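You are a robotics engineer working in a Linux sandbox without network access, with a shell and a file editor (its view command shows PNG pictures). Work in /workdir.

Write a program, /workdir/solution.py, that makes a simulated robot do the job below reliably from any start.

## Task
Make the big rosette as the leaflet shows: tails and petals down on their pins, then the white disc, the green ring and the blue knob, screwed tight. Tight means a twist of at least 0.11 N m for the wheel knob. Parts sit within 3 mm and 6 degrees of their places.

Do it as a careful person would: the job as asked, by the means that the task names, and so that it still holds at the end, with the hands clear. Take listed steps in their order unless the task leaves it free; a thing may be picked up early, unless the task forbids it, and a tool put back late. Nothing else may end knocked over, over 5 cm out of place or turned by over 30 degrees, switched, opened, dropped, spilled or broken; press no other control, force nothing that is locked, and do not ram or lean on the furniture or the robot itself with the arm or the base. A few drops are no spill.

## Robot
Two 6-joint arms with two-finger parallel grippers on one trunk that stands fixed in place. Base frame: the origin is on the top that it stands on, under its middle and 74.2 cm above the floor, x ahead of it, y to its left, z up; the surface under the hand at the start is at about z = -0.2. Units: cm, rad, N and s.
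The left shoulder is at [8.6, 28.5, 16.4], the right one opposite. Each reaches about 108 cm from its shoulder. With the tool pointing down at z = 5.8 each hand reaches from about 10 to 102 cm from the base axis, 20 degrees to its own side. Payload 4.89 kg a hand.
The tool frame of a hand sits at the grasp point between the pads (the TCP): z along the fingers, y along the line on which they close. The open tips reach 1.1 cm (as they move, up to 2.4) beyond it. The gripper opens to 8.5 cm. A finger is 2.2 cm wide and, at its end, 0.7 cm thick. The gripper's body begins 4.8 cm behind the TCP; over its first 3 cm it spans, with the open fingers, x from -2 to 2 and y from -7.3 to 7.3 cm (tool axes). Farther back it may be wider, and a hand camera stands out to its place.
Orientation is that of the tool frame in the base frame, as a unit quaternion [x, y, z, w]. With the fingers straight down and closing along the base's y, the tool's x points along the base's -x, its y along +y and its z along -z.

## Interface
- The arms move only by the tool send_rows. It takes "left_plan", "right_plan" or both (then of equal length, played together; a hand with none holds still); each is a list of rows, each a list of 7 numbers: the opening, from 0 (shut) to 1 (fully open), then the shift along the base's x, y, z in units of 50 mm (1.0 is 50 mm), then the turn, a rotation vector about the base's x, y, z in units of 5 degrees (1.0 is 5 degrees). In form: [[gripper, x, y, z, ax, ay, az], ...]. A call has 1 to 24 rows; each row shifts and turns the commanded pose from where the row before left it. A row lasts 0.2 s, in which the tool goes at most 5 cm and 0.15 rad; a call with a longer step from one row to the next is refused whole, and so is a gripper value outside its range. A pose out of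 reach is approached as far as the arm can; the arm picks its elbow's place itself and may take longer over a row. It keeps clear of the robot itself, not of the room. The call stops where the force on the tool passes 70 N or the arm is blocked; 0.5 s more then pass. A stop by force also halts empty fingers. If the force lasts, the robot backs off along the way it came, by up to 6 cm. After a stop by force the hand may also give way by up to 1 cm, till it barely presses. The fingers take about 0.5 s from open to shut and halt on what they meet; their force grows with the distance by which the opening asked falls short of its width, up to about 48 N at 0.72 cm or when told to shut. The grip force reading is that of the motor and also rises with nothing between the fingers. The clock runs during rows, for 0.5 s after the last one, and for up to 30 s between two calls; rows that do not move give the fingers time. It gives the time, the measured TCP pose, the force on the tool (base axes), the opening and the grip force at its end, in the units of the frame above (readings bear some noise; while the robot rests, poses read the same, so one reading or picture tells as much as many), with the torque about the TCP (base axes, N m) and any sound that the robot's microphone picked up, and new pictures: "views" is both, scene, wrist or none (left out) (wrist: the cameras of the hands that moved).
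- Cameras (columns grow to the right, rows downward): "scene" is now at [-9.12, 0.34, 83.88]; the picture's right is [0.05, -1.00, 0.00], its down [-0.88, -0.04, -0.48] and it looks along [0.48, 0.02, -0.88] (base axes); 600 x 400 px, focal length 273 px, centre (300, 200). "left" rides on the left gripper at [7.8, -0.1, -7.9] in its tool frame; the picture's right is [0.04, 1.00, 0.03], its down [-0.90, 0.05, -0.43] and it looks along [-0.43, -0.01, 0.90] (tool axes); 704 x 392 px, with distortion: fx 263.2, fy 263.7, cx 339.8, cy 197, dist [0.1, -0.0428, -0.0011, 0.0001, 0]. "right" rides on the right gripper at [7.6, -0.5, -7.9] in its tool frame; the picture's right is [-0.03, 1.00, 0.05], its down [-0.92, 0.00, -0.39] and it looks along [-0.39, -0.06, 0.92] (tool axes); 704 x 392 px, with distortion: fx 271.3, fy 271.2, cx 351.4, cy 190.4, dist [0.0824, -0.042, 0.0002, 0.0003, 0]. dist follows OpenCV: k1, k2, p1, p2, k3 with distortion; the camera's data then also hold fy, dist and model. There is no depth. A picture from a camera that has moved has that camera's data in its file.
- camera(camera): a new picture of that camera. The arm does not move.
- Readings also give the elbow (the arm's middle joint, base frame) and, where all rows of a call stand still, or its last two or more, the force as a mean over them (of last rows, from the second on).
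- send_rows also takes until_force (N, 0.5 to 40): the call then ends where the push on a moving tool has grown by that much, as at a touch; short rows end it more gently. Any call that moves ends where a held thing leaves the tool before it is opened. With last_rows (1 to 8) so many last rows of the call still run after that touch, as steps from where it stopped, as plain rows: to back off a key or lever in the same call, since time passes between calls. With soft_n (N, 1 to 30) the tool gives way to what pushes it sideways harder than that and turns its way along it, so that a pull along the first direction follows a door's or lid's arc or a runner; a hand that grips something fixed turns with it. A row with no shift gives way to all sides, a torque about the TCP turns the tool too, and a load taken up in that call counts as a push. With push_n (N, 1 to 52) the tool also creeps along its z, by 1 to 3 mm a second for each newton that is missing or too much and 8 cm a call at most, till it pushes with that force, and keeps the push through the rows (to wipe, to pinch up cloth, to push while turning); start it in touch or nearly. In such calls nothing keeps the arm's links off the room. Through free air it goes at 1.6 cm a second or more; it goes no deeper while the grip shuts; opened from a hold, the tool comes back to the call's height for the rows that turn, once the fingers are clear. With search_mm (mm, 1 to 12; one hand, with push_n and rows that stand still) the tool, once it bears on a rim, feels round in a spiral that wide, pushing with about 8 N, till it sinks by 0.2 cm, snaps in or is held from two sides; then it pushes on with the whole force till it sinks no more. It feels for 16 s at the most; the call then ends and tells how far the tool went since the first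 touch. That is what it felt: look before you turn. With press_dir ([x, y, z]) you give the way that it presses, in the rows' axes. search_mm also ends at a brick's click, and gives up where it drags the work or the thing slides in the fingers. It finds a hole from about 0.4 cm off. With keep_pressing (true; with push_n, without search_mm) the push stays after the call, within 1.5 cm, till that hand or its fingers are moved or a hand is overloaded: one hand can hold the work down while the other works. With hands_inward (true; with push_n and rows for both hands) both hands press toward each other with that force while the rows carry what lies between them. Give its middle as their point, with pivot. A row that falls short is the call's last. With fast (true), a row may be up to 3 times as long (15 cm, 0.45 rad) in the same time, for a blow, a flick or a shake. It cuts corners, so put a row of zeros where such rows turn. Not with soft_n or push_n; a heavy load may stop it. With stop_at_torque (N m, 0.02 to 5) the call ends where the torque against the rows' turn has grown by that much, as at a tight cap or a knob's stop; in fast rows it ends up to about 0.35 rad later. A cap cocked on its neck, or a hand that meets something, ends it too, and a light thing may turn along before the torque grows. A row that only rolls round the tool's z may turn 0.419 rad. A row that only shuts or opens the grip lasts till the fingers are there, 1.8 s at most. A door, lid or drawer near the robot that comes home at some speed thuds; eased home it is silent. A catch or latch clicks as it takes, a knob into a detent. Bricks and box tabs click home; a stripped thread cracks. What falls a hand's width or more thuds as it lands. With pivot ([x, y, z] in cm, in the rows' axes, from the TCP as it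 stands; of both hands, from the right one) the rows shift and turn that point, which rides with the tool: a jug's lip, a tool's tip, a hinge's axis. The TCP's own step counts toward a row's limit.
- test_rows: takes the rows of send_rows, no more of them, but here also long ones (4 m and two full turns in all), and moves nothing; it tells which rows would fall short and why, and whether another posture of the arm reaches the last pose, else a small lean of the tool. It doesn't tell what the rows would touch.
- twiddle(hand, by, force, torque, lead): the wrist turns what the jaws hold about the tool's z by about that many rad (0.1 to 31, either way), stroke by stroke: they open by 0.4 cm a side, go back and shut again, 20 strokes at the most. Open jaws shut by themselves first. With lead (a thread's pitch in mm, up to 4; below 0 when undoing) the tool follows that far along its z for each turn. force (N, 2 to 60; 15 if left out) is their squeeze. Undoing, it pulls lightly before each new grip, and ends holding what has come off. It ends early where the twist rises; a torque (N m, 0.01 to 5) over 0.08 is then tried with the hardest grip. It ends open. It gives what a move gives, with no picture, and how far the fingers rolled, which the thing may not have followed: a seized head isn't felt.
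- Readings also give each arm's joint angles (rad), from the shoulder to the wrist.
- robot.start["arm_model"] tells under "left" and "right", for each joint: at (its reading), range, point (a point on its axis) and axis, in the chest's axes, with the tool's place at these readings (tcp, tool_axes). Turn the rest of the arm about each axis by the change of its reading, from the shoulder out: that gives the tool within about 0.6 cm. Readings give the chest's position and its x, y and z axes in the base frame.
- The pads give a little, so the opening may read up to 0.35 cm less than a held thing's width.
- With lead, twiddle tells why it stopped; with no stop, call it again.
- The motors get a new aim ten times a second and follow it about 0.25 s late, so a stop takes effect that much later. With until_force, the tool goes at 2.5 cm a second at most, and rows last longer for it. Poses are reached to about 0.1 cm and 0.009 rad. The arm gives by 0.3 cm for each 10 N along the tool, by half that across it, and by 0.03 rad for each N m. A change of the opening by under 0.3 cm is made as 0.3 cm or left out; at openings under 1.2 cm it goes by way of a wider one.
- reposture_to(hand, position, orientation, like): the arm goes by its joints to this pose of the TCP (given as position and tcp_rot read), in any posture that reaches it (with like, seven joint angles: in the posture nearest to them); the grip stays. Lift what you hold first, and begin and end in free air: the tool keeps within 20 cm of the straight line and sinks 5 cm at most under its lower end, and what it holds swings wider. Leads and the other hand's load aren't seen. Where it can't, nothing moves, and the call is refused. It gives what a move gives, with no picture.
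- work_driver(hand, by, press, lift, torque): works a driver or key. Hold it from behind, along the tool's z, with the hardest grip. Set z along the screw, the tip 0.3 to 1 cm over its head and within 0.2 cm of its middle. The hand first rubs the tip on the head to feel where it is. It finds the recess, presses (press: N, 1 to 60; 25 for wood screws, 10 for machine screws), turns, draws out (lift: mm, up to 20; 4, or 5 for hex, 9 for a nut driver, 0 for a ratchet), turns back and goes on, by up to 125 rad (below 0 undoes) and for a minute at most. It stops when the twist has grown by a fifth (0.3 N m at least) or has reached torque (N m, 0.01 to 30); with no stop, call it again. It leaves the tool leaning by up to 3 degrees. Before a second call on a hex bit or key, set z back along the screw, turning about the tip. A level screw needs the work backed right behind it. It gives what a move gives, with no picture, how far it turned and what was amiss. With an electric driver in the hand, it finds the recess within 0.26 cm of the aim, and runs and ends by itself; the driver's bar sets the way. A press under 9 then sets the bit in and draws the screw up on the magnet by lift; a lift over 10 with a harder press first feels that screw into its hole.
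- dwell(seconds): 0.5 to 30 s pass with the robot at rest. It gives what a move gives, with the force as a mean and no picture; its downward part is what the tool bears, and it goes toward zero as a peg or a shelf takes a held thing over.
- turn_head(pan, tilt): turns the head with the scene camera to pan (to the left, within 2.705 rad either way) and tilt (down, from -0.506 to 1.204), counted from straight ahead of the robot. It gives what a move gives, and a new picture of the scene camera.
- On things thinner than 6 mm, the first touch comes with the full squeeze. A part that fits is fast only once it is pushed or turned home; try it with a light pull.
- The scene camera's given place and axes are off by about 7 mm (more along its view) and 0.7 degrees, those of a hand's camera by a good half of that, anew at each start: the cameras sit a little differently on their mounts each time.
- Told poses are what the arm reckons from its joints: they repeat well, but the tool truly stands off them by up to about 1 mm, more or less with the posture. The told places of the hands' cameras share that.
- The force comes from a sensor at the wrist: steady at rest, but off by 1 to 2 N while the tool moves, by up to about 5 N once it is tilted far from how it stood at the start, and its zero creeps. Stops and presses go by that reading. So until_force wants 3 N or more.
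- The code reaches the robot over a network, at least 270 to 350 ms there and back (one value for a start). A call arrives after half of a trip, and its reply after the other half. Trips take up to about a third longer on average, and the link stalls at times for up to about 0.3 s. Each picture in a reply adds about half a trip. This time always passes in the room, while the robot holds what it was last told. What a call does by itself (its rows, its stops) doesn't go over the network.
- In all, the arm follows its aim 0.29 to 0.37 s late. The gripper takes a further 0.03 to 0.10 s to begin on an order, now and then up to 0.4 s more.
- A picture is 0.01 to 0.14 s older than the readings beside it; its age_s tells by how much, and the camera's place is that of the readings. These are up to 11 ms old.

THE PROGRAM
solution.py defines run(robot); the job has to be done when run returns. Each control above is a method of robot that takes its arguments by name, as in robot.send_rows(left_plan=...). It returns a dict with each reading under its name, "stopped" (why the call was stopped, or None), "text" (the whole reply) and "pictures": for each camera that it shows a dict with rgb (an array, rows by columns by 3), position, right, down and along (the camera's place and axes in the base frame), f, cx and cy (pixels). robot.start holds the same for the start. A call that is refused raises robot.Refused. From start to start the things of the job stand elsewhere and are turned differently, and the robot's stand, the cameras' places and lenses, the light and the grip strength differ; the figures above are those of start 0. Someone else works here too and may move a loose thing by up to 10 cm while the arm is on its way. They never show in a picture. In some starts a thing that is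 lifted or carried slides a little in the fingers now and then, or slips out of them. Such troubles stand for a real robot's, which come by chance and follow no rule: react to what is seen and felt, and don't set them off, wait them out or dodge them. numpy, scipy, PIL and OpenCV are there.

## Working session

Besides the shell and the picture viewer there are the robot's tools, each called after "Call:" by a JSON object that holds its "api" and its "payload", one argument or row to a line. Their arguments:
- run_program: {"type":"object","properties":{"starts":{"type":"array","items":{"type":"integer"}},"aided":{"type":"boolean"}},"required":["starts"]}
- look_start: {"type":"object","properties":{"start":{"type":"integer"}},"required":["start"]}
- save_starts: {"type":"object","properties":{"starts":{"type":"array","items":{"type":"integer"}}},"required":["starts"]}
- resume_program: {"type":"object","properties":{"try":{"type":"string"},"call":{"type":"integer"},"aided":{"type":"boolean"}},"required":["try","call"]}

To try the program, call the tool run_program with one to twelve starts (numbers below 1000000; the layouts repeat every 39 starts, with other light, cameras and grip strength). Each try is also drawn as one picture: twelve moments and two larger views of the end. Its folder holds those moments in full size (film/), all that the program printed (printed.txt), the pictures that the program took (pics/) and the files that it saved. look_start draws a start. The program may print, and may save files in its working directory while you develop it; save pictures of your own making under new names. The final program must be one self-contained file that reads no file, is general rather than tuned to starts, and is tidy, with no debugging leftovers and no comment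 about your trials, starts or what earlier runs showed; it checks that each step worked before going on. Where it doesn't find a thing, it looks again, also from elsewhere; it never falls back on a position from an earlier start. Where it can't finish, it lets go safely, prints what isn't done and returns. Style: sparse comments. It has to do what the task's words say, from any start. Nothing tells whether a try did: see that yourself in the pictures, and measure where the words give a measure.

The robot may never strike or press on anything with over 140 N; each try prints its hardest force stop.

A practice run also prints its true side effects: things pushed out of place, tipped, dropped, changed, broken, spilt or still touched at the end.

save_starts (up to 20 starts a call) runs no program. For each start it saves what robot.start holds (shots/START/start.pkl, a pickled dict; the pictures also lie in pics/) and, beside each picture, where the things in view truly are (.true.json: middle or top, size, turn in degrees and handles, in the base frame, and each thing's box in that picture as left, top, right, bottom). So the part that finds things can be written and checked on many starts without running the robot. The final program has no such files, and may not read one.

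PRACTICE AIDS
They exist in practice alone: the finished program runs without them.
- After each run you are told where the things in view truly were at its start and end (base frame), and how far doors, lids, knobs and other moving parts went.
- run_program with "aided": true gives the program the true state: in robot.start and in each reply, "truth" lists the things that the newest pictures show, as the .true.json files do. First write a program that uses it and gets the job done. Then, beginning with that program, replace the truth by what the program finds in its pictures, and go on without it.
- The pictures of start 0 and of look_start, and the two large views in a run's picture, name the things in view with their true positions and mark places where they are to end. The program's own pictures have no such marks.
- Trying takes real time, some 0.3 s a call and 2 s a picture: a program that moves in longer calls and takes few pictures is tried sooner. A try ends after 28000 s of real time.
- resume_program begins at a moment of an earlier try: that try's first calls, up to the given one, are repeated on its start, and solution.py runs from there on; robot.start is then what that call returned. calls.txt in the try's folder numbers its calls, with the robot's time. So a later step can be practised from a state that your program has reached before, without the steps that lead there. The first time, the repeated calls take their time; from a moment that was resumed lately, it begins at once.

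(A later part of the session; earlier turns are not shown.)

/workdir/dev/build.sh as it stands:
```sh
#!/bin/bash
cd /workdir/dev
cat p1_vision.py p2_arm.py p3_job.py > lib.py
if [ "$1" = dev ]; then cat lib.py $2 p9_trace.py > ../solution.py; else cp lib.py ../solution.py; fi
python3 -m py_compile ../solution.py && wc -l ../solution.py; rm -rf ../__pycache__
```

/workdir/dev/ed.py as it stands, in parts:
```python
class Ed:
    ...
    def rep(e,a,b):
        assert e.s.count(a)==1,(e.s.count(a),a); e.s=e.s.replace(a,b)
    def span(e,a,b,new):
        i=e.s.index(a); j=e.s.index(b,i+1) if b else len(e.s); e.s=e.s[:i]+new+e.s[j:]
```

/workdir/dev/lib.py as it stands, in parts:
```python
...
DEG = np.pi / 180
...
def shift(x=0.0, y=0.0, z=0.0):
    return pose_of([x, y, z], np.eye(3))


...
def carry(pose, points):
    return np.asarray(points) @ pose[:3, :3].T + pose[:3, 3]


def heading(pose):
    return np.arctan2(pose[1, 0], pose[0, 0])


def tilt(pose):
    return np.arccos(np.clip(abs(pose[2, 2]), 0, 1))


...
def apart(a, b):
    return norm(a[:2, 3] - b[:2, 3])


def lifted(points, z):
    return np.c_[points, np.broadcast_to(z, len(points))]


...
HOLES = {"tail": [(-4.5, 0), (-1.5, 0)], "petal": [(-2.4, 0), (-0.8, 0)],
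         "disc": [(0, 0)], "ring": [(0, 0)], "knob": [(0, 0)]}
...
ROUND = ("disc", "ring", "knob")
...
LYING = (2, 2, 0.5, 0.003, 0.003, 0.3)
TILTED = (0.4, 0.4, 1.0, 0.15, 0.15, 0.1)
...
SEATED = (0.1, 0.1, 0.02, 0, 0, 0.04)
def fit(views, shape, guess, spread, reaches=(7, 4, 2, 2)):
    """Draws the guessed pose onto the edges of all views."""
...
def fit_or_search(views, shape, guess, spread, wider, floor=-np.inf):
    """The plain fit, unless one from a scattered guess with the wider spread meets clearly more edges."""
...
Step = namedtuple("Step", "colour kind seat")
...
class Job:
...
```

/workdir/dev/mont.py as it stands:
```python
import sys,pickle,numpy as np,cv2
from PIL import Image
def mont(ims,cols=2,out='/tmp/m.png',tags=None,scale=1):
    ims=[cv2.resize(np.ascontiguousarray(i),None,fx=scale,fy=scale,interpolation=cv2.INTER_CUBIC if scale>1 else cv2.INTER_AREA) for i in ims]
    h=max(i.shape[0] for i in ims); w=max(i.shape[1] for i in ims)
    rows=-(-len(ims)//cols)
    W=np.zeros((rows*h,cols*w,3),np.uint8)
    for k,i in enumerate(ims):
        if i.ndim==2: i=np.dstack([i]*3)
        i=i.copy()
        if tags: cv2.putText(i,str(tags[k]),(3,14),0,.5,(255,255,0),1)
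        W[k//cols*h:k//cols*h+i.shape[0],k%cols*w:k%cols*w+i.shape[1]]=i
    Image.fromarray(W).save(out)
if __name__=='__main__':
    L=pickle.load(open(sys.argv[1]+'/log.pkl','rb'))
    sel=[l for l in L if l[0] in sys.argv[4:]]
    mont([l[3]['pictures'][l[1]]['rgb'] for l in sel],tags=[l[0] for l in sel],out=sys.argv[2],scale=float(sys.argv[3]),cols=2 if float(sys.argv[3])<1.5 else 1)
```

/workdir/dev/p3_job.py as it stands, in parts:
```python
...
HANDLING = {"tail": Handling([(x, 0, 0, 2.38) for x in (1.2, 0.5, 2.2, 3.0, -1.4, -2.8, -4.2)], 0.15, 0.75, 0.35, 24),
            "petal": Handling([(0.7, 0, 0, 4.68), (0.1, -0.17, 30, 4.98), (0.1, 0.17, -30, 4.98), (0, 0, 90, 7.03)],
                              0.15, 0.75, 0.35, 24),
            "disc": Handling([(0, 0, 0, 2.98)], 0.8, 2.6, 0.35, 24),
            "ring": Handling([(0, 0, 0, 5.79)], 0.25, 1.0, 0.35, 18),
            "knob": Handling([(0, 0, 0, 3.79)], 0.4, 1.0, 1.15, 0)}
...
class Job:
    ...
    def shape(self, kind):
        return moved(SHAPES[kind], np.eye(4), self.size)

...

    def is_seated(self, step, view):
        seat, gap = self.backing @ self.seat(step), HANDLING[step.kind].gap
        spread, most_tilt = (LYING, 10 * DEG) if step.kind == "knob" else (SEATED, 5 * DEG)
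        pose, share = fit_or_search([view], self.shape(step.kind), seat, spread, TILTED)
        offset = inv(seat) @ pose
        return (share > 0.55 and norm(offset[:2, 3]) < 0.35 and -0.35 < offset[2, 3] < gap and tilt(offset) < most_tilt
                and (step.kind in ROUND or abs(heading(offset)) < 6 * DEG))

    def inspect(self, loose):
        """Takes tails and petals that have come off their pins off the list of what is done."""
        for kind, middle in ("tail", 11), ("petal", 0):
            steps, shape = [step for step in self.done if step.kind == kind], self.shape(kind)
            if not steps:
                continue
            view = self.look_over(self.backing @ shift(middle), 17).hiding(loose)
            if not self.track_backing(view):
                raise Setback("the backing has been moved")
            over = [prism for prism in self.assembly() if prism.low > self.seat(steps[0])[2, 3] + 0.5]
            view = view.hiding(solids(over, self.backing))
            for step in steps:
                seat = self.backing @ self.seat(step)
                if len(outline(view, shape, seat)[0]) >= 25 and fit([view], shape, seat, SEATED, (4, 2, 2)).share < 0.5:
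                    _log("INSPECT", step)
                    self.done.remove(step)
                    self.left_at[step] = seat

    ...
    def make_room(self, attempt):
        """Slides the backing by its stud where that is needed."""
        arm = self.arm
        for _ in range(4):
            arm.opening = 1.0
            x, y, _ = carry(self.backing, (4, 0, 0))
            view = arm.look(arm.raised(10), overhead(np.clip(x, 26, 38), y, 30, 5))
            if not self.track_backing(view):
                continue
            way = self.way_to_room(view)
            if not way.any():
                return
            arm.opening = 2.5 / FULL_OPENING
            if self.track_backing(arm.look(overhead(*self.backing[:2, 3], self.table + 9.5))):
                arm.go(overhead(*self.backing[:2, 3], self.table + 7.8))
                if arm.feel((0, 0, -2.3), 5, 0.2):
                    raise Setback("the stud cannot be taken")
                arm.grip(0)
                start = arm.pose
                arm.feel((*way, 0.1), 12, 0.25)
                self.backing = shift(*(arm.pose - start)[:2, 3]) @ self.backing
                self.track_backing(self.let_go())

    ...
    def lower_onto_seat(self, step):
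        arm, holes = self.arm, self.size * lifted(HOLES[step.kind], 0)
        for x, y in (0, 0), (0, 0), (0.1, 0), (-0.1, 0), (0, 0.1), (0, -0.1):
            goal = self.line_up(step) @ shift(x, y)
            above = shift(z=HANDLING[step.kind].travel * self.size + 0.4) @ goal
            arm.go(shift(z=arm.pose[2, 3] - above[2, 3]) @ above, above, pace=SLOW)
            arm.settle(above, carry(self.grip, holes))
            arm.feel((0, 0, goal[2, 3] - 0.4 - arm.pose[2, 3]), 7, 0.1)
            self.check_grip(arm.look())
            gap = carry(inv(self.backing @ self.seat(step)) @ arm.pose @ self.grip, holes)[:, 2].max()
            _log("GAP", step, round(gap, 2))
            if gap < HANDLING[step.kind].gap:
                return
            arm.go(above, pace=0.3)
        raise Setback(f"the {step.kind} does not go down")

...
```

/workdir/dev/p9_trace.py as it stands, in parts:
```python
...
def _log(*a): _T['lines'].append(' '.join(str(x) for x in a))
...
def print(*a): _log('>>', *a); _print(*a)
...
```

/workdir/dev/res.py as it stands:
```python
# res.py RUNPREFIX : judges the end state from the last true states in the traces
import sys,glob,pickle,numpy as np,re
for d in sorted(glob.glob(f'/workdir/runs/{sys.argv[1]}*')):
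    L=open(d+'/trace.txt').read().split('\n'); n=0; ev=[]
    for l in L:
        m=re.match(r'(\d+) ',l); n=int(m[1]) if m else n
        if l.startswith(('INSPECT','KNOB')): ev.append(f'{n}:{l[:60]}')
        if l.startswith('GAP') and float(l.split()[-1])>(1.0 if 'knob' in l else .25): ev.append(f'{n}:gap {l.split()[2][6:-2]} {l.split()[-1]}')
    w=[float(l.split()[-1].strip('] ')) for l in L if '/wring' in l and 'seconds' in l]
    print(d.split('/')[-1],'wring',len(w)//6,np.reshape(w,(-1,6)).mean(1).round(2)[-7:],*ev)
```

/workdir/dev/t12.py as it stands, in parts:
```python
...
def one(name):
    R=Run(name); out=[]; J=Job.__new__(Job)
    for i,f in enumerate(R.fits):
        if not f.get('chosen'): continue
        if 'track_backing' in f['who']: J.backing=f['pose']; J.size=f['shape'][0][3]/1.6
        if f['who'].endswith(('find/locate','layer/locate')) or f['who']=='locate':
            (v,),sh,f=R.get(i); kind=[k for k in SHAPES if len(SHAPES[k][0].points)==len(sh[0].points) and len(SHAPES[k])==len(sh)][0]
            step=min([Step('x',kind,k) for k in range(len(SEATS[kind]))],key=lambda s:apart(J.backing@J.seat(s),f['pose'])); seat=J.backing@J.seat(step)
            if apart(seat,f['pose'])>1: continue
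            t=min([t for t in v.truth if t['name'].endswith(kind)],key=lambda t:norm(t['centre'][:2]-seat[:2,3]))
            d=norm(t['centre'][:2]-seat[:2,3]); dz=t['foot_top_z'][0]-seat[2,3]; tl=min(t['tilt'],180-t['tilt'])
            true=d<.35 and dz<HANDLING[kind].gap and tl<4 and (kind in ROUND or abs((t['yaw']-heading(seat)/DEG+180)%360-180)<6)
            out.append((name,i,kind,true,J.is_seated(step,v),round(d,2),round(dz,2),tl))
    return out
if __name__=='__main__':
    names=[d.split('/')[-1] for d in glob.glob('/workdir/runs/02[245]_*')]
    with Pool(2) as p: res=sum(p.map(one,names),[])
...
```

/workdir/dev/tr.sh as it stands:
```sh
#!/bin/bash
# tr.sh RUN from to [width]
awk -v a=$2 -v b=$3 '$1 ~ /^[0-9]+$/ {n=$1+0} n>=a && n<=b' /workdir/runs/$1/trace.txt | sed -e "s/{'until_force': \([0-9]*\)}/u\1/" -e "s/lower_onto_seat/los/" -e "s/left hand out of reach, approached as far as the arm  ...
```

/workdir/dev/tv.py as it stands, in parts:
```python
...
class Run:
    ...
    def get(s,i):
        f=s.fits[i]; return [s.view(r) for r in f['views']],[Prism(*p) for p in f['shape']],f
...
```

```bash
cd /workdir/dev; python3 res.py 029; echo; ./tr.sh 029_start14 48 56 220; echo; ./tr.sh 029_start14 260 270 220; echo;  ./tr.sh 029_start15 92 104 220
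```

```text
029_start10 wring 6 [0.07 0.08 0.09 0.15 0.18 0.28] 476:KNOB 1.0 [ 0.17 -0.12 -0.06]
029_start11 wring 10 [0.12 0.14 0.14 0.17 0.2  0.22 0.23] 65:gap tail 1.3 92:gap tail 1.23 486:KNOB 0.98 [ 0.23 -0.18 -0.11]
029_start12 wring 11 [0.08 0.1  0.08 0.06 0.16 0.18 0.27] 501:KNOB 0.98 [ 0.04  0.02 -0.13]
029_start13 wring 9 [0.1  0.16 0.16 0.2  0.2  0.22 0.29] 514:KNOB 1.0 [ 0.14 -0.07 -0.07]
029_start14 wring 6 [0.05 0.09 0.12 0.16 0.21 0.26] 195:gap petal 0.74 243:gap petal 0.57 482:KNOB 0.98 [ 0.24 -0.08 -0.12]
029_start15 wring 8 [0.03 0.1  0.12 0.14 0.19 0.2  0.27] 449:KNOB 0.97 [ 0.27 -0.03 -0.05]

48 t118 pick/take/grip l  p [28.12,50.72,2.86] w 2.24 F [0.6,0.7,0.4] M [-0.13,0.07,0.03] 
49 t121 pick/look l u10 p [28.58,50.82,8.01] w 2.24 F [-0.2,0.6,0.1] M [-0.1,-0.03,0.01] 
   fit 81 pick/check_grip [49] share 1.00 at [27.87,50.58,5.35] yaw 19.6 tilt 0.3 d [0.0,-0.02,0.01] [-0.0,0.3,0.4]
50 t128 los/line_up/look l  p [32.19,35.55,7.96] w 2.24 F [0.0,0.9,0.0] M [-0.13,0.01,0.03] 
51 t133 los/line_up/look l  p [23.76,21.73,8.01] w 2.24 F [0.0,0.3,-0.2] M [-0.05,0.04,0.01] 
52 t136 los/line_up/look l  p [22.94,17.41,7.92] w 2.24 F [0.0,0.6,-0.1] M [-0.09,0.01,0.01] 
   fit 82 los/line_up/check_grip [52] share 0.62 at [23.85,17.15,5.28] yaw 166.0 tilt 0.5 d [-0.2,0.05,-0.02] [0.0,-0.4,0.1]
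   WIDE 83 share 1.00 at [23.63,17.22,4.83] d [0.03,0.03,-0.47] [0.8,-4.5,0.2]
   fit 95 los/line_up/track_backing [52] share 0.93 at [34.68,14.36,-0.96] yaw 165.7 tilt 0.0 d [-0.03,-0.01,0.0] [-0.0,-0.0,-0.3]
53 t138 los/line_up/look l u10 p [22.81,17.4,5.83] w 0.0 F [0.5,0.0,0.0] M [-0.02,0.09,0.02] {STOP row 2 (left hand): the held thing left the tool; the commanded pose is now the measured one'}
!! SETBACK the left arm is held up
54 t141 free_hand l u10 p [22.36,17.48,8.58] w 0.0 F [-0.2,0.4,0.0] M [-0.05,-0.01,0.0] 
55 t142 free_hand/let_go/grip l  p [22.37,17.49,8.56] w 2.0 F [-0.1,0.0,0.0] M [0.0,0.02,0.0] 
56 t145 free_hand/let_go/look l u10 p [21.84,17.55,12.52] w 2.0 F [0.2,0.3,-0.2] M [-0.06,0.04,-0.02] 

260 choose_grasp/can_go every row is in reach
261 t674 pick l  p [38.88,52.64,10.59] w 3.67 F [1.1,-0.7,0.5] M [0.08,0.16,0.02] 
262 t677 pick/look l u10 p [38.99,52.67,6.17] w 3.67 F [0.4,-0.3,0.5] M [0.03,0.08,0.04] 
   fit 628 pick/locate [256,262] share 0.96 at [38.95,52.71,-0.52] yaw 0.0 tilt 0.1 d [-0.01,0.02,0.01] [-0.0,0.1,0.0]
263 pick/can_go every row is in reach
264 t680 pick/take l u10 p [38.97,52.75,4.46] w 3.67 F [0.6,-0.5,0.9] M [0.03,0.09,0.02] 
265 t683 pick/take/feel l u4 p [38.98,52.75,2.67] w 3.67 F [0.7,-0.6,0.6] M [0.05,0.11,0.02] 
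266 t685 pick/take/grip l  p [38.98,52.75,2.68] w 2.73 F [0.8,-0.3,0.9] M [0.01,0.12,0.03] 
267 t686 pick/look l u10 p [38.97,52.73,4.34] w 0.0 F [0.7,-0.3,0.2] M [0.01,0.11,0.01] {STOP row 3 (left hand): the held thing left the tool; the commanded pose is now the measured one'}
!! SETBACK the left arm is held up
268 t690 free_hand l u10 p [38.93,52.71,8.66] w 0.0 F [0.7,-0.6,0.6] M [0.06,0.12,0.0] 
269 t691 free_hand/let_go/grip l  p [38.93,52.71,8.65] w 2.0 F [0.7,-0.5,0.3] M [0.05,0.13,0.0] 
270 t694 free_hand/let_go/look l u10 p [38.98,52.74,12.61] w 2.0 F [0.8,-0.3,0.1] M [0.01,0.13,0.01] 

92 t233 los/line_up/look l  p [34.7,13.42,8.14] w 2.24 F [-0.5,0.3,-0.2] M [-0.05,-0.04,0.01] 
93 t238 los/line_up/look l  p [39.92,-4.86,8.13] w 2.24 F [0.4,0.0,-0.4] M [-0.01,0.07,0.01] 
   fit 164 los/line_up/check_grip [93] share 0.93 at [39.74,-3.81,5.61] yaw -82.8 tilt 0.4 d [0.01,0.0,-0.01] [-0.0,-0.1,-0.1]
   fit 165 los/line_up/track_backing [93] share 0.94 at [37.18,7.3,-0.75] yaw -97.0 tilt 0.0 d [-0.01,-0.0,0.01] [-0.0,-0.0,-0.1]
94 t241 los/line_up/look l u10 p [39.7,-4.9,3.74] w 2.24 F [0.5,-0.5,0.1] M [0.06,0.09,0.04] 
   fit 166 los/line_up/check_grip [94] share 0.96 at [39.58,-3.81,1.22] yaw -83.4 tilt 0.2 d [0.01,-0.0,0.01] [0.0,0.0,-0.1]
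   fit 167 los/line_up/track_backing [94] share 0.97 at [37.19,7.34,-0.74] yaw -96.9 tilt 0.0 d [-0.03,-0.0,0.01] [0.0,-0.0,0.1]
95 t243 los l u10 p [39.74,-4.9,3.65] w 2.24 F [0.3,-0.7,0.0] M [0.09,0.04,0.03] 
96 t247 los/feel l u7 p [39.76,-4.93,2.52] w 2.24 F [0.0,-0.8,0.7] M [0.09,0.01,0.02] {STOP row 15 (lef'}
   fit 168 los/check_grip [97] share 0.95 at [39.57,-3.83,0.0] yaw -82.5 tilt 0.4 d [-0.0,0.0,0.01] [0.0,0.2,-0.0]
GAP Step(colour='green',kind='tail',seat=2) 0.0
98 t250 let_go/grip l  p [39.76,-4.93,2.52] w 2.93 F [0.1,-0.4,0.6] M [0.05,0.03,0.02] 
99 t252 let_go/look l u10 p [39.67,-4.92,6.51] w 2.93 F [0.6,0.3,-0.6] M [-0.04,0.1,0.01] 
   fit 169 is_seated [99] share 0.84 at [39.61,-3.85,0.01] yaw -82.5 tilt 0.0 d [0.02,0.05,0.0] [-0.0,0.0,0.4]
   WIDE 174 share 0.95 at [39.57,-3.88,-0.01] d [0.04,0.01,-0.02] [-5.4,0.6,0.2]
!! SETBACK the tail is not on its seat
100 t254 free_hand l  p [39.7,-4.93,8.99] w 2.93 F [0.7,-0.5,-0.5] M [0.06,0.11,0.0] 
101 t258 guesses/look_over/look l  p [44.66,-3.81,19.06] w 2.93 F [0.3,-0.1,-0.5] M [0.01,0.06,0.01] 
102 t260 find/look_over/look l  p [44.57,-3.87,13.96] w 2.93 F [1.2,-0.2,0.3] M [0.03,0.19,0.02] 
   fit 222 find/locate [102] share 0.96 at [39.64,-3.85,-0.03] yaw -82.6 tilt 0.4 d [-0.04,0.02,0.0] [-0.0,-0.0,-0.1]
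   fit 223 find/track_backing [102] share 0.96 at [37.23,7.32,-0.72] yaw -96.9 tilt 0.0 d [0.01,0.04,0.02] [-0.0,0.0,-0.0]
103 t262 inspect/look_over/look l  p [40.93,-3.61,17.01] w 2.93 F [0.5,0.1,-0.1] M [-0.01,0.08,0.01] 
   fit 224 inspect/track_backing [103] share 0.88 at [37.22,7.32,-0.72] yaw -96.9 tilt 0.0 d [0.0,-0.01,0.0] [-0.0,0.0,-0.0]
   fit 225 inspect [103] share 1.00 at [35.86,-3.95,0.03] yaw -97.2 tilt 0.0 d [0.04,0.01,0.0] [-0.0,0.0,-0.3]
   fit 226 inspect [103] share 0.98 at [32.24,-2.99,0.03] yaw -110.5 tilt 0.0 d [0.02,0.0,0.0] [0.0,0.0,0.4]
   fit 227 is_seated [102] share 1.00 at [39.63,-3.86,0.02] yaw -82.5 tilt 0.0 d [0.0,0.04,-0.0] [-0.0,-0.0,0.4]
104 t268 guesses/lookouts/use l  p [43.98,54.01,18.97] w 2.93 F [-0.2,-0.3,0.2] M [0.03,-0.04,0.01] 
```

View /workdir/runs/029_start12/film.png

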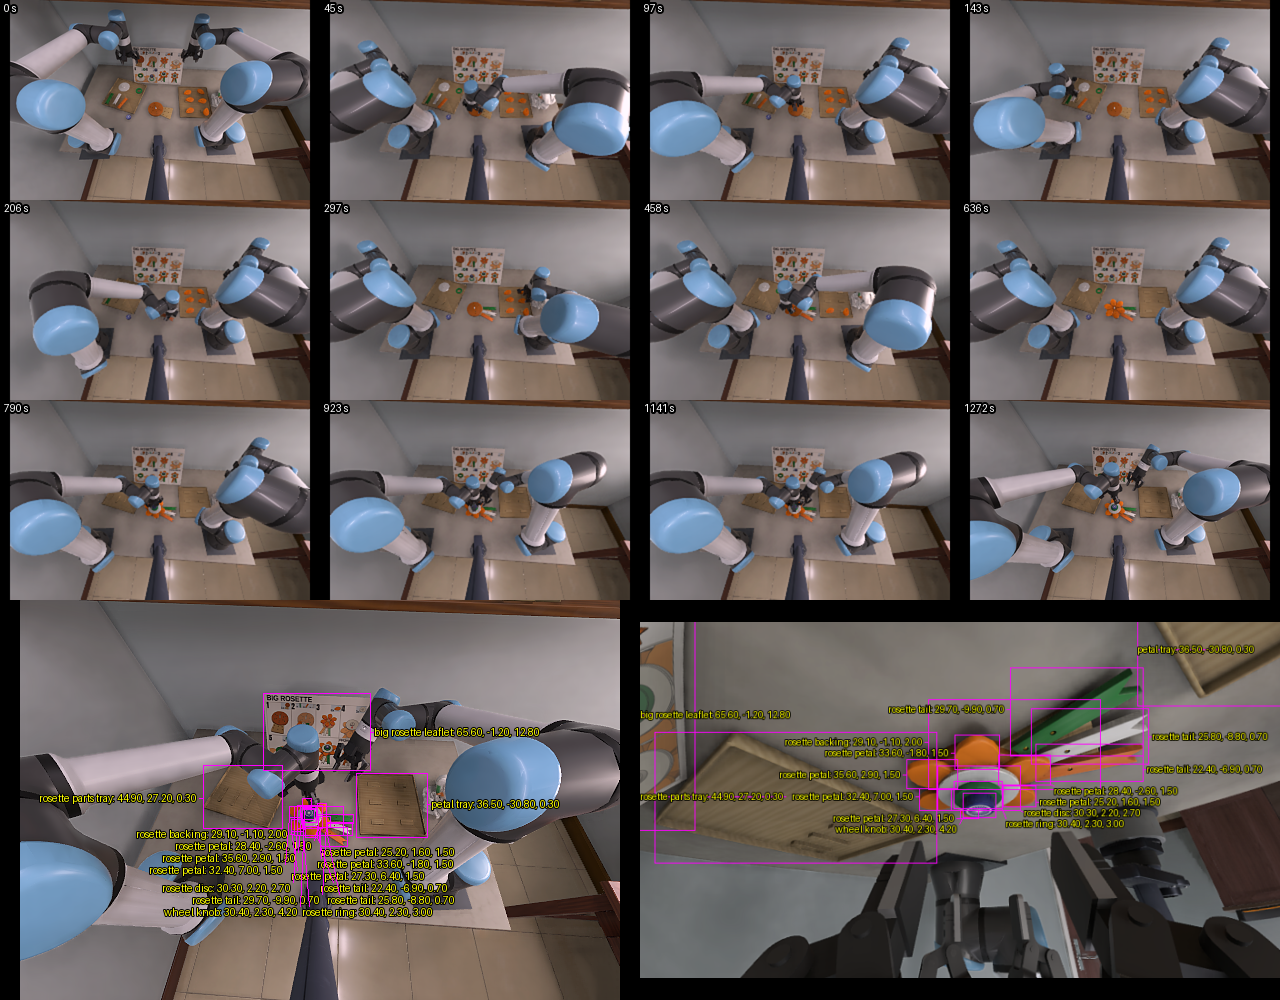

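```bash
cd /workdir/dev; ./tr.sh 029_start11 56 72 200; echo; ./tr.sh 029_start14 188 202 200
```

```text
56 t143 pick/take/feel l u4 p [26.59,38.17,3.45] w 3.08 F [-0.3,0.1,0.3] M [0.0,-0.07,0.04] 
57 t145 pick/take/grip l  p [26.59,38.17,3.45] w 2.23 F [-0.1,-0.1,0.2] M [0.04,-0.03,0.03] 
58 t149 pick/look l u10 p [27.67,38.17,8.55] w 2.23 F [-0.5,-0.3,-0.6] M [0.05,-0.07,0.01] 
   fit 108 pick/check_grip [58] share 1.00 at [28.32,38.1,5.8] yaw 175.7 tilt 0.3 d [-0.07,0.1,0.01] [-0.0,0.3,-0.1]
59 t156 los/line_up/look l  p [28.96,20.89,8.51] w 2.23 F [-0.1,0.3,-0.4] M [-0.06,0.0,0.02] 
60 t161 los/line_up/look l  p [30.41,2.22,8.53] w 2.23 F [0.1,0.4,-0.2] M [-0.07,0.02,0.01] 
61 t163 los/line_up/look l  p [30.64,-0.94,8.55] w 2.23 F [0.0,0.5,0.1] M [-0.07,0.02,0.01] 
   fit 109 los/line_up/check_grip [61] share 0.93 at [31.06,-0.26,5.77] yaw -120.5 tilt 1.3 d [-0.19,-0.01,-0.03] [0.0,-0.9,0.1]
   fit 110 los/line_up/track_backing [61] share 1.00 at [37.07,9.29,-0.49] yaw -121.1 tilt 0.0 d [-0.01,0.07,-0.01] [-0.0,0.0,-0.1]
62 t167 los/line_up/look l u10 p [30.64,-1.25,4.17] w 2.23 F [0.1,-0.1,0.0] M [0.0,0.02,0.0] 
   fit 111 los/line_up/check_grip [62] share 0.95 at [31.07,-0.55,1.38] yaw -120.9 tilt 0.5 d [0.05,0.0,-0.04] [0.0,-0.4,-0.0]
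   fit 112 los/line_up/track_backing [62] share 0.97 at [37.05,9.28,-0.48] yaw -121.1 tilt 0.0 d [0.02,-0.02,0.01] [-0.0,-0.0,0.0]
63 t169 los l u10 p [30.64,-1.27,4.17] w 2.23 F [-0.6,0.0,0.0] M [-0.02,-0.08,0.01] 
64 t170 los/settle l  p [30.65,-1.25,4.17] w 2.23 F [-0.3,0.3,0.1] M [-0.05,-0.05,0.02] 
65 t174 los/feel l u7 p [30.62,-1.34,3.5] w 2.23 F [0.3,-0.3,0.4] M [-0.03,0.01,0.0] {STOP row 13 (lef'}
   fit 113 los/check_grip [66] share 0.61 at [30.92,-0.97,0.72] yaw -118.4 tilt 0.3 d [0.38,0.05,0.02] [-0.0,0.3,2.4]
   WIDE 114 share 1.00 at [31.07,-0.63,0.65] d [0.0,0.0,-0.05] [0.1,12.6,0.1]
GAP Step(colour='white',kind='tail',seat=1) 1.3
67 t176 los l u10 p [30.68,-1.22,4.17] w 2.23 F [0.1,0.3,-1.1] M [-0.06,0.04,0.0] 
68 t179 los/line_up/look l  p [30.89,-0.63,8.75] w 2.23 F [0.3,0.4,-0.1] M [-0.11,0.01,0.01] 
   fit 126 los/line_up/check_grip [68] share 1.00 at [31.0,-0.45,5.81] yaw -121.0 tilt 0.3 d [-0.02,-0.0,0.01] [0.0,0.1,0.0]
   fit 127 los/line_up/track_backing [68] share 0.99 at [37.06,9.31,-0.49] yaw -121.0 tilt 0.0 d [-0.03,-0.0,-0.01] [-0.0,0.0,0.0]
69 t182 los/line_up/look l u10 p [31.0,-0.71,4.43] w 2.23 F [0.1,0.3,-0.3] M [-0.06,0.0,0.03] 
   fit 128 los/line_up/check_grip [69] share 0.98 at [31.12,-0.53,1.47] yaw -121.0 tilt 0.3 d [0.01,-0.0,-0.0] [0.0,-0.1,-0.0]
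   fit 129 los/line_up/track_backing [69] share 0.88 at [37.06,9.29,-0.49] yaw -121.0 tilt 0.0 d [0.01,0.01,0.01] [-0.0,0.0,-0.0]
70 t184 los l u10 p [31.0,-0.7,4.32] w 2.23 F [-0.1,0.4,0.1] M [-0.07,-0.04,0.04] 
71 t188 los/feel l u7 p [31.03,-0.73,3.26] w 2.23 F [0.6,-0.1,0.7] M [-0.04,0.02,-0.02] {STOP row 15 (lef'}
   fit 130 los/check_grip [72] share 0.98 at [31.16,-0.55,0.3] yaw -121.0 tilt 0.3 d [0.01,0.0,-0.01] [0.0,0.3,0.0]
GAP Step(colour='white',kind='tail',seat=1) 0.04

188 t488 pick/take/feel r u4 p [36.12,-17.83,2.7] w 5.13 F [0.1,0.6,0.9] M [-0.08,0.02,0.01] 
189 t490 pick/take/grip r  p [36.12,-17.82,2.71] w 4.36 F [-0.1,0.4,4.0] M [-0.11,0.08,0.02] 
190 t493 pick/look r u10 p [36.09,-17.82,7.79] w 4.36 F [-0.4,0.3,0.1] M [-0.05,-0.06,-0.01] 
   fit 422 pick/check_grip [190] share 1.00 at [36.05,-17.18,5.4] yaw -87.9 tilt 0.0 d [0.02,0.04,0.0] [-0.0,-0.0,-0.6]
191 t499 los/line_up/look r  p [38.61,18.22,7.77] w 4.36 F [0.0,-0.1,0.2] M [0.03,0.0,0.01] 
   fit 423 los/line_up/check_grip [191] share 0.93 at [37.9,17.53,5.39] yaw 42.6 tilt 0.4 d [-0.36,0.01,-0.02] [-0.0,-0.2,-2.2]
   fit 424 los/line_up/track_backing [191] share 0.92 at [34.65,14.3,-0.86] yaw 165.5 tilt 0.0 d [0.0,-0.01,-0.01] [0.0,0.0,0.3]
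192 t502 los/line_up/look r u10 p [38.73,18.58,4.22] w 4.36 F [-0.1,0.5,0.6] M [-0.07,-0.02,0.01] 
   fit 425 los/line_up/check_grip [192] share 0.97 at [38.1,17.85,1.82] yaw 45.5 tilt 0.3 d [0.01,-0.01,-0.0] [-0.0,-0.1,-0.1]
   fit 426 los/line_up/track_backing [192] share 0.92 at [34.68,14.31,-0.86] yaw 165.5 tilt 0.0 d [-0.02,-0.02,-0.0] [-0.0,0.0,0.0]
193 t504 los r u10 p [38.79,18.61,4.11] w 4.36 F [-0.2,0.4,0.5] M [-0.06,-0.04,0.01] 
194 t506 los/settle r  p [38.81,18.63,4.13] w 4.36 F [-0.3,0.1,0.0] M [-0.02,-0.06,0.02] 
195 t508 los/feel r u7 p [38.84,18.62,3.72] w 4.36 F [0.0,0.5,1.4] M [-0.1,-0.01,0.02] {STOP row 9 (righ'}
   fit 427 los/check_grip [196] share 0.99 at [37.84,17.53,1.36] yaw 45.1 tilt 0.5 d [-0.45,-0.03,-0.01] [-0.0,-0.1,-0.4]
GAP Step(colour='orange',kind='petal',seat=4) 0.74
197 t510 los r u10 p [38.76,18.55,4.1] w 4.36 F [-0.5,0.2,0.4] M [-0.02,-0.07,0.02] 
198 t512 los/line_up/look r  p [39.05,18.92,7.81] w 4.36 F [0.5,-0.3,0.1] M [0.04,0.06,0.01] 
   fit 428 los/line_up/check_grip [198] share 0.98 at [38.13,17.84,5.4] yaw 45.1 tilt 0.2 d [0.0,0.01,-0.01] [-0.0,-0.0,-0.1]
   fit 429 los/line_up/track_backing [198] share 0.91 at [34.71,14.29,-0.87] yaw 165.5 tilt 0.0 d [-0.04,0.02,-0.0] [-0.0,0.0,0.0]
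199 t516 los/line_up/look r u10 p [39.07,18.89,4.23] w 4.36 F [0.4,-0.2,0.0] M [0.02,0.06,0.02] 
   fit 430 los/line_up/check_grip [199] share 0.97 at [38.11,17.79,1.84] yaw 45.4 tilt 0.3 d [0.0,-0.0,-0.0] [-0.0,-0.0,0.0]
   fit 431 los/line_up/track_backing [199] share 0.89 at [34.67,14.29,-0.87] yaw 165.4 tilt 0.0 d [0.05,0.0,-0.0] [-0.0,-0.0,-0.0]
200 t518 los r u10 p [39.08,18.88,4.12] w 4.36 F [0.1,-0.1,0.1] M [0.02,0.01,0.02] 
201 t522 los/feel r u7 p [39.1,18.89,3.05] w 4.36 F [-0.2,0.3,1.0] M [0.0,-0.04,0.01] {STOP row 15 (rig'}
   fit 432 los/check_grip [202] share 0.94 at [38.12,17.83,0.62] yaw 45.4 tilt 0.6 d [0.0,0.0,-0.01] [-0.0,0.1,-0.0]
GAP Step(colour='orange',kind='petal',seat=4) 0.05
```

```bash
cd /workdir/dev; cat tv.py; cat tt.py
```

```text
import os; os.environ['OMP_NUM_THREADS']=os.environ['OPENBLAS_NUM_THREADS']='1'
import sys,pickle,time,glob; sys.path.insert(0,'/workdir/dev')
from lib import *
from mont import mont
from PIL import Image
np.set_printoptions(precision=3,suppress=True,linewidth=170)
class Run:
    def __init__(s,name):
        s.dir=glob.glob(f'/workdir/runs/{name}')[0]; s.name=name; s.T=pickle.load(open(s.dir+'/trace.pkl','rb')); s.fits=s.T['fits']; s.calls=s.T['calls']; s.files={}
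        for c in ('left','right','scene'):
            ids=[(i,c) for i,k in enumerate(s.calls) if k[2] and c in k[2]['pictures']]
            fs=sorted(glob.glob(f'{s.dir}/pics/*_{c}.png'),key=lambda f:int(os.path.basename(f).split('_')[0]))
            s.files.update(zip(ids[::-1],fs[::-1]))
    def pic(s,id):
        p=dict(s.calls[id[0]][2]['pictures'][id[1]]); p['rgb']=np.array(Image.open(s.files[id]).convert('RGB')); return p
    def view(s,rec):
        id,(mount,width),err=rec[:3]; v=View(s.pic(id),mount,err.copy(),width); v.screens=rec[3] if len(rec)>3 else v.screens; v.id=id; v.truth=s.calls[id[0]][2].get('truth'); return v
    def get(s,i):
        f=s.fits[i]; return [s.view(r) for r in f['views']],[Prism(*p) for p in f['shape']],f
def draw(v,items,k=2,crop=None,screens=()):
    im=cv2.resize(np.clip(v.rgb*min(2,110/v.rgb.mean()),0,255).astype(np.uint8),None,fx=k,fy=k,interpolation=cv2.INTER_CUBIC); allp=[]
    for b in [*v.screens,*screens]: cv2.polylines(im,[cv2.convexHull(((v.project(b)+.5)*k).astype(np.int32))],True,(0,0,255))
    for sh,pose in items:
        p,n,w,_=outline(v,sh,pose)
        if not len(p): continue
        px=(v.project(carry(pose,p))+.5)*k; allp.append(px)
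        for u in px: cv2.circle(im,tuple(u.astype(int)),1,(255,0,255),-1)
        m=match(v,sh,pose,2)
        if len(m.points):
          for u,e in zip((v.project(carry(pose,m.points))+.5)*k,misfit(v,m,pose)):
            if abs(e)<1.2: cv2.circle(im,tuple(u.astype(int)),1,(0,255,255),-1)
    if crop and allp:
        a=np.vstack(allp); c=((a.min(0)+a.max(0))/2).astype(int); x=np.clip(c[0]-crop//2,0,im.shape[1]-crop); y=np.clip(c[1]-crop//2,0,max(0,im.shape[0]-crop)); im=im[y:y+crop,x:x+crop]
    return im
def show(items,k=1,crop=None,cols=2,out='/tmp/m.png'):
    ims=[];tags=[]
    for R,i in items:
        if isinstance(i,str):
            for f in [f for id,f in R.files.items() if id[0]==int(i[1:])]:
                ims.append(cv2.resize(np.array(Image.open(f).convert('RGB')),None,fx=k,fy=k)); tags.append(f'{R.name} {i}')
            continue
        vs,sh,f=R.get(i); h=f['kw'].get('held')
        for v in vs: ims.append(draw(v,[(sh,f['pose'])],k,crop,[] if h is None else [carry(v.tool,h)])); tags.append(f"{R.name} f{i} p{v.id[0]} {f['share']:.2f}")
    mont(ims,cols,out,tags)
if __name__=='__main__':
    R=Run(sys.argv[1]); k=float(sys.argv[2]); crop=int(sys.argv[3])
    show([(R,a if a[0]=='p' else int(a)) for a in sys.argv[4:]],k,crop,max(1,int(1450//(crop or 704*k))))
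# tt.py RUN name from to : prints true moves of things between calls
import sys,pickle,numpy as np
T=pickle.load(open(f'/workdir/runs/{sys.argv[1]}/trace.pkl','rb')); last=None
for i,c in enumerate(T['calls']):
    if not int(sys.argv[3])<=i<=int(sys.argv[4]) or not c[2] or not c[2].get('pictures'): continue
    s=sorted((t['name'][-5:],*t['centre'],t['yaw'],t['tilt']) for t in c[2].get('truth') or [] if any(n in t['name'] for n in sys.argv[2].split(',')) and 'tray' not in t['name'])
    new=[x for x in s if not any(x[0]==y[0] and np.abs(np.array(x[1:4])-y[1:4]).max()<0.25 and abs(x[5]-y[5])<3 for y in last or [])]
    if new: print(i,*new)
    last=s+(last or [])[:30]
```

```bash
cd /workdir/dev; python3 - <<'E'
from ed import Ed
with Ed('p3_job.py') as e:
    e.span('    def is_seated(self, step, view):','    def inspect(self, loose):','''    def gap(self, step, pose):
        """How far the holes of a part at this pose stand over its seat."""
        holes = self.size * lifted(HOLES[step.kind], 0)
        return carry(inv(self.backing @ self.seat(step)) @ pose, holes)[:, 2].max()

    def is_seated(self, step, view):
        seat = self.backing @ self.seat(step)
        pose, share = fit_or_search([view], self.shape(step.kind), seat, LYING if step.kind == "knob" else SEATED, TILTED)
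        offset = inv(seat) @ pose
        return (share > 0.55 and apart(pose, seat) < 0.35 and -0.35 < self.gap(step, pose) < HANDLING[step.kind].gap
                and tilt(offset) < 10 * DEG and (step.kind in ROUND or abs(heading(offset)) < 6 * DEG))

''')
E
cat ed.py; grep -n "def inspect" -B3 -A3 p3_job.py
```

```text
class Ed:
    def __init__(e,name): e.p='/workdir/dev/'+name; e.s=open(e.p).read()
    def __enter__(e): return e
    def __exit__(e,t,*a):
        if t is None: open(e.p,'w').write(e.s)
    def rep(e,a,b):
        assert e.s.count(a)==1,(e.s.count(a),a); e.s=e.s.replace(a,b)
    def span(e,a,b,new):
        i=e.s.index(a); j=e.s.index(b,i+1) if b else len(e.s); e.s=e.s[:i]+new+e.s[j:]
234-        return (share > 0.55 and apart(pose, seat) < 0.35 and -0.35 < self.gap(step, pose) < HANDLING[step.kind].gap
235-                and tilt(offset) < 10 * DEG and (step.kind in ROUND or abs(heading(offset)) < 6 * DEG))
236-
237:    def inspect(self, loose):
238-        """Takes tails and petals that have come off their pins off the list of what is done."""
239-        for kind, middle in ("tail", 11), ("petal", 0):
240-            steps, shape = [step for step in self.done if step.kind == kind], self.shape(kind)
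```

```bash
cd /workdir/dev; python3 - <<'E'
from ed import Ed
with Ed('p3_job.py') as e:
    e.rep('''            gap = carry(inv(self.backing @ self.seat(step)) @ arm.pose @ self.grip, holes)[:, 2].max()
            _log("GAP", step, round(gap, 2))
            if gap < HANDLING[step.kind].gap:
''','''            _log("GAP", step, round(self.gap(step, arm.pose @ self.grip), 2))
            if self.gap(step, arm.pose @ self.grip) < HANDLING[step.kind].gap:
''')
E
./build.sh dev; sed -i "s/or f\['who'\]=='locate':/or f['who'] in ('locate','is_seated'):/; s/02\[245\]_/02[2459]_/" t12.py; time python3 t12.py
```

```text
1306 ../solution.py
231 222
022_start4 130 tail False False 0.39 -0.77 17
022_start4 577 petal True False 0.1 -0.1 0
024_start5 1690 knob True False 0.04 0.79 0
024_start5 1770 knob True False 0.04 0.78 0
024_start5 1850 knob True False 0.03 0.78 0
025_start9 608 knob False True 0.3 0.6 9
025_start9 654 knob False False 0.3 0.6 9
024_start8 557 petal False False 0.62 -0.23 13
024_start8 660 petal False False 0.9 0.75 1
022_start1 129 tail False False 0.83 -0.1 0
024_start3 816 petal False False 0.75 0.09 0
024_start1 123 tail False False 0.77 -0.8 11
024_start1 776 petal False False 4.03 -2.03 90
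real	0m9.813s
user	0m17.035s
sys	0m0.472s
```

```bash
cd /workdir/dev; cat > /tmp/k.py <<'E'
import sys; sys.path.insert(0,'/workdir/dev')
from tv import *
R=Run('024_start5'); J=Job.__new__(Job); ims=[]
for i,f in enumerate(R.fits):
    if f.get('chosen') and 'track_backing' in f['who']: J.backing=f['pose']; J.size=f['shape'][0][3]/1.6
    if i in (1690,1770,1850):
        (v,),sh,f=R.get(i); step=Step('x','knob',0); seat=J.backing@J.seat(step)
        print('locate',f['share'],(inv(seat)@f['pose'])[:3,3],tilt(f['pose'])/DEG)
        for z in (0,0.5):
            p=fit([v],sh,seat@shift(z=z),LYING); q=fit_or_search([v],sh,seat@shift(z=z),LYING,TILTED)
            print('  ',z,p.share,(inv(seat)@p.pose)[:3,3],q.share,(inv(seat)@q.pose)[:3,3],tilt(q.pose)/DEG)
E
python3 /tmp/k.py
```

```text
locate 0.9038461538461539 [-0.063  0.019  0.754] 0.7627876823694512
   0 0.4326923076923077 [ 0.123  0.013 -0.79 ] 0.6456140350877192 [-0.049  0.081 -0.007] 22.80272122515063
   0.5 0.9019607843137255 [-0.052  0.025  0.746] 0.9019607843137255 [-0.052  0.025  0.746] 0.0019308045235886845
locate 0.934640522875817 [-0.019  0.013  0.75 ] 0.6184715643081394
   0 0.3042071197411004 [-0.007  0.096 -0.886] 0.6350877192982457 [-0.141 -0.071 -2.219] 23.20081487697653
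   0.5 0.9183006535947712 [-0.034  0.018  0.731] 0.9183006535947712 [-0.034  0.018  0.731] 0.0009820727828595238
locate 0.919093851132686 [-0.031  0.037  0.737] 0.8064577902274637
   0 0.4326923076923077 [ 0.136  0.038 -0.9  ] 0.6382978723404256 [-0.257  0.095 -0.662] 23.92007259983722
   0.5 0.9352750809061489 [-0.045  0.028  0.721] 0.9352750809061489 [-0.045  0.028  0.721] 0.0015728670342957224
```

```bash
cd /workdir/dev; python3 - <<'E'
from ed import Ed
with Ed('p3_job.py') as e:
    e.rep('''        pose, share = fit_or_search([view], self.shape(step.kind), seat, LYING if step.kind == "knob" else SEATED, TILTED)
''','''        rise, spread = (0.6, LYING) if step.kind == "knob" else (0, SEATED)
        pose, share = fit_or_search([view], self.shape(step.kind), seat @ shift(z=rise), spread, TILTED)
''')
    e.rep('''        """Slides the backing by its stud where that is needed."""
        arm = self.arm
        for _ in range(4):
''','''        """Slides the backing by its stud where that is needed. After a few setbacks, the work goes on without."""
        arm = self.arm
        for _ in range(attempt, 6):
''')
E
./build.sh dev; python3 t12.py; ./build.sh dev p4_drop.py
```

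```text
1307 ../solution.py
231 222
022_start4 130 tail False False 0.39 -0.77 17
022_start4 577 petal True False 0.1 -0.1 0
025_start9 608 knob False True 0.3 0.6 9
025_start9 654 knob False False 0.3 0.6 9
024_start8 557 petal False False 0.62 -0.23 13
024_start8 660 petal False False 0.9 0.75 1
022_start1 129 tail False False 0.83 -0.1 0
024_start3 816 petal False False 0.75 0.09 0
024_start1 123 tail False False 0.77 -0.8 11
024_start1 776 petal False False 4.03 -2.03 90
1334 ../solution.py
```

Call:
{"api": "run_program", "payload": {
  "starts": [3,1,5],
  "aided": true
}}

```text
start 3: the program ran to its end; ended at 1921 s after 810 calls; force stops 0; side effects: none; picture: runs/030_start3/film.png
truly, at the start (base frame, cm): rosette backing middle [30.5, 10.7, 1.5], turned -84.0 degrees; rosette petal middle [29.7, -15.8, 0.7], turned -94.0 degrees; rosette petal middle [30.9, -26.7, 0.7], turned -84.0 degrees; rosette petal middle [38.4, -15.8, 0.7], turned -72.0 degrees; rosette petal middle [38.7, -25.9, 0.7], turned -84.0 degrees; rosette petal middle [45.5, -14.7, 0.7], turned -84.0 degrees; rosette petal middle [46.5, -25.0, 0.7], turned -84.0 degrees; rosette tail middle [27.8, 39.0, 0.7], turned 10.0 degrees; rosette tail middle [26.6, 33.2, 0.7], turned -177.0 degrees; rosette disc middle [39.4, 39.5, 0.4], turned -96.0 degrees; rosette ring middle [40.6, 26.9, 0.1], turned 68.0 degrees; wheel knob middle [13.9, 23.2, -0.2], turned -114.0 degrees; big rosette leaflet middle [61.2, 9.5, 12.4], turned -84.0 degrees; petal tray middle [38.2, -20.7, -0.1], turned -84.0 degrees; rosette parts tray middle [32.9, 35.3, -0.1], turned -87.0 degrees
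truly, at the end (base frame, cm): rosette backing middle [30.9, 10.8, 1.5], turned -82.0 degrees; rosette petal middle [36.2, 15.7, 1.0], turned 66.0 degrees; rosette petal middle [39.6, 4.0, -0.5], turned -52.0 degrees; rosette petal middle [39.1, 11.8, 1.0], turned 5.0 degrees; rosette petal middle [31.3, 15.2, 1.0], turned 125.0 degrees; rosette petal middle [32.5, 6.7, 1.0], turned -109.0 degrees; rosette petal middle [29.4, 10.6, 1.0], turned -172.0 degrees; rosette tail middle [23.0, 13.5, 0.3], turned 173.0 degrees; rosette tail middle [23.0, 9.7, 0.3], turned -172.0 degrees; rosette tail middle [23.9, 6.1, 0.3], turned -159.0 degrees; rosette disc middle [34.2, 11.3, 2.2], turned 152.0 degrees; rosette ring middle [34.2, 11.4, 2.4], turned 44.0 degrees; wheel knob middle [34.3, 11.2, 3.5], turned 2.0 degrees; petal tray middle [38.2, -20.7, -0.1], turned -84.0 degrees; big rosette leaflet middle [61.2, 9.5, 12.4], turned -84.0 degrees; rosette parts tray middle [32.9, 35.3, -0.1], turned -87.0 degrees
@ 114 something is in the way of the fingers
@ 127 something is in the way of the fingers
@ 140 something is in the way of the fingers
@ 152 the tail is hemmed in
@ 171 the fingers have missed
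@ 349 the petal has to be laid aside first
@ 450 the petal has to be laid aside first
@ 602 the knob has to be laid aside first
calls 810 cpu 60

start 1: the program ran to its end; ended at 2161 s after 877 calls; force stops 0; side effects: none; picture: runs/030_start1/film.png
truly, at the start (base frame, cm): rosette backing middle [27.7, 2.9, 1.6], turned -57.0 degrees; rosette petal middle [29.2, -25.0, 0.9], turned -94.0 degrees; rosette petal middle [28.4, -35.3, 0.9], turned -94.0 degrees; rosette petal middle [37.5, -25.7, 0.9], turned -94.0 degrees; rosette petal middle [36.7, -35.9, 0.9], turned -94.0 degrees; rosette petal middle [45.7, -26.3, 0.9], turned -94.0 degrees; rosette petal middle [44.1, -37.1, 0.9], turned -78.0 degrees; rosette tail middle [31.6, 41.1, 1.0], turned 175.0 degrees; rosette tail middle [29.3, 35.7, 1.0], turned -9.0 degrees; rosette tail middle [30.5, 29.3, 1.0], turned 175.0 degrees; rosette disc middle [45.2, 34.2, 0.6], turned 44.0 degrees; rosette ring middle [44.2, 23.5, 0.3], turned 102.0 degrees; wheel knob middle [28.3, 22.2, 0.5], turned -13.0 degrees; big rosette leaflet middle [62.7, 1.9, 12.5], turned -91.0 degrees; rosette parts tray middle [37.2, 30.5, 0.1], turned -95.0 degrees; petal tray middle [37.1, -30.8, 0.1], turned -94.0 degrees
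truly, at the end (base frame, cm): rosette backing middle [27.8, 2.9, 1.6], turned -58.0 degrees; rosette petal middle [31.0, -0.2, 1.2], turned -85.0 degrees; rosette petal middle [35.0, 7.4, 1.2], turned 31.0 degrees; rosette petal middle [35.2, 2.3, 1.2], turned -29.0 degrees; rosette petal middle [30.7, 9.8, 1.2], turned 90.0 degrees; rosette petal middle [26.3, 7.2, 1.2], turned 150.0 degrees; rosette petal middle [26.4, 2.1, 1.2], turned -149.0 degrees; rosette tail middle [19.3, 2.2, 0.4], turned -163.0 degrees; rosette tail middle [20.8, -1.3, 0.4], turned -150.0 degrees; rosette tail middle [23.2, -4.3, 0.4], turned -136.0 degrees; rosette disc middle [30.7, 4.8, 2.3], turned -74.0 degrees; rosette ring middle [30.7, 4.9, 2.6], turned -87.0 degrees; wheel knob middle [30.7, 4.8, 3.8], turned -173.0 degrees; petal tray middle [37.1, -30.8, 0.1], turned -94.0 degrees; rosette parts tray middle [37.2, 30.4, 0.1], turned -95.0 degrees; big rosette leaflet middle [62.7, 1.9, 12.5], turned -91.0 degrees
@ 107 something is in the way of the fingers
@ 120 the tail has to be laid aside first
@ 166 the tail is not on its seat
@ 198 something is in the way of the fingers
@ 209 something is in the way of the fingers
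@ 220 something is in the way of the fingers
@ 231 the tail is hemmed in
@ 246 something is in the way of the fingers
@ 260 the tail has to be laid aside first
@ 411 the petal has to be laid aside first
@ 571 the petal has to be laid aside first
calls 877 cpu 60

start 5: the program ran to its end; ended at 2040 s after 851 calls; force stops 0; side effects: none; picture: runs/030_start5/film.png
truly, at the start (base frame, cm): rosette backing middle [34.8, 8.0, 2.1], turned -79.0 degrees; rosette petal middle [27.8, -14.6, 1.4], turned 81.0 degrees; rosette petal middle [26.7, -24.8, 1.4], turned -95.0 degrees; rosette petal middle [36.4, -15.5, 1.4], turned -128.0 degrees; rosette petal middle [35.3, -24.1, 1.4], turned 93.0 degrees; rosette petal middle [43.1, -15.7, 1.4], turned 76.0 degrees; rosette petal middle [42.7, -26.1, 1.4], turned -95.0 degrees; rosette tail middle [31.9, 45.2, 1.2], turned 143.0 degrees; rosette tail middle [33.3, 39.0, 1.2], turned 138.0 degrees; rosette tail middle [36.1, 49.3, 1.2], turned 138.0 degrees; rosette disc middle [47.5, 43.2, 1.0], turned -125.0 degrees; rosette ring middle [44.5, 30.3, 0.7], turned 143.0 degrees; wheel knob middle [28.0, 32.9, 0.9], turned 134.0 degrees; big rosette leaflet middle [62.3, 9.0, 13.0], turned -95.0 degrees; rosette parts tray middle [38.1, 39.1, 0.4], turned -107.0 degrees; petal tray middle [35.2, -19.8, 0.5], turned -95.0 degrees
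truly, at the end (base frame, cm): rosette backing middle [35.2, 8.1, 2.1], turned -81.0 degrees; rosette petal middle [33.7, 8.0, 1.7], turned -174.0 degrees; rosette petal middle [35.6, 12.7, 1.7], turned 128.0 degrees; rosette petal middle [43.7, 9.4, 1.7], turned 8.0 degrees; rosette petal middle [41.8, 4.7, 1.7], turned -52.0 degrees; rosette petal middle [36.9, 3.9, 1.7], turned -108.0 degrees; rosette petal middle [40.6, 13.4, 1.7], turned 68.0 degrees; rosette tail middle [27.0, 10.8, 0.9], turned 174.0 degrees; rosette tail middle [27.1, 7.0, 0.9], turned -172.0 degrees; rosette tail middle [28.1, 3.2, 0.9], turned -158.0 degrees; rosette disc middle [38.6, 8.7, 2.8], turned 61.0 degrees; rosette ring middle [38.6, 8.7, 3.1], turned -75.0 degrees; wheel knob middle [38.7, 8.7, 4.3], turned 40.0 degrees; petal tray middle [35.2, -19.8, 0.5], turned -95.0 degrees; big rosette leaflet middle [62.3, 9.0, 13.0], turned -95.0 degrees; rosette parts tray middle [38.1, 39.1, 0.4], turned -107.0 degrees
@ 265 something is in the way of the fingers
@ 298 something is in the way of the fingers
@ 347 the petal has been moved
@ 493 the disc has to be laid aside first
@ 515 the petal has to be laid aside first
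@ 642 the knob has to be laid aside first
calls 851 cpu 59
```

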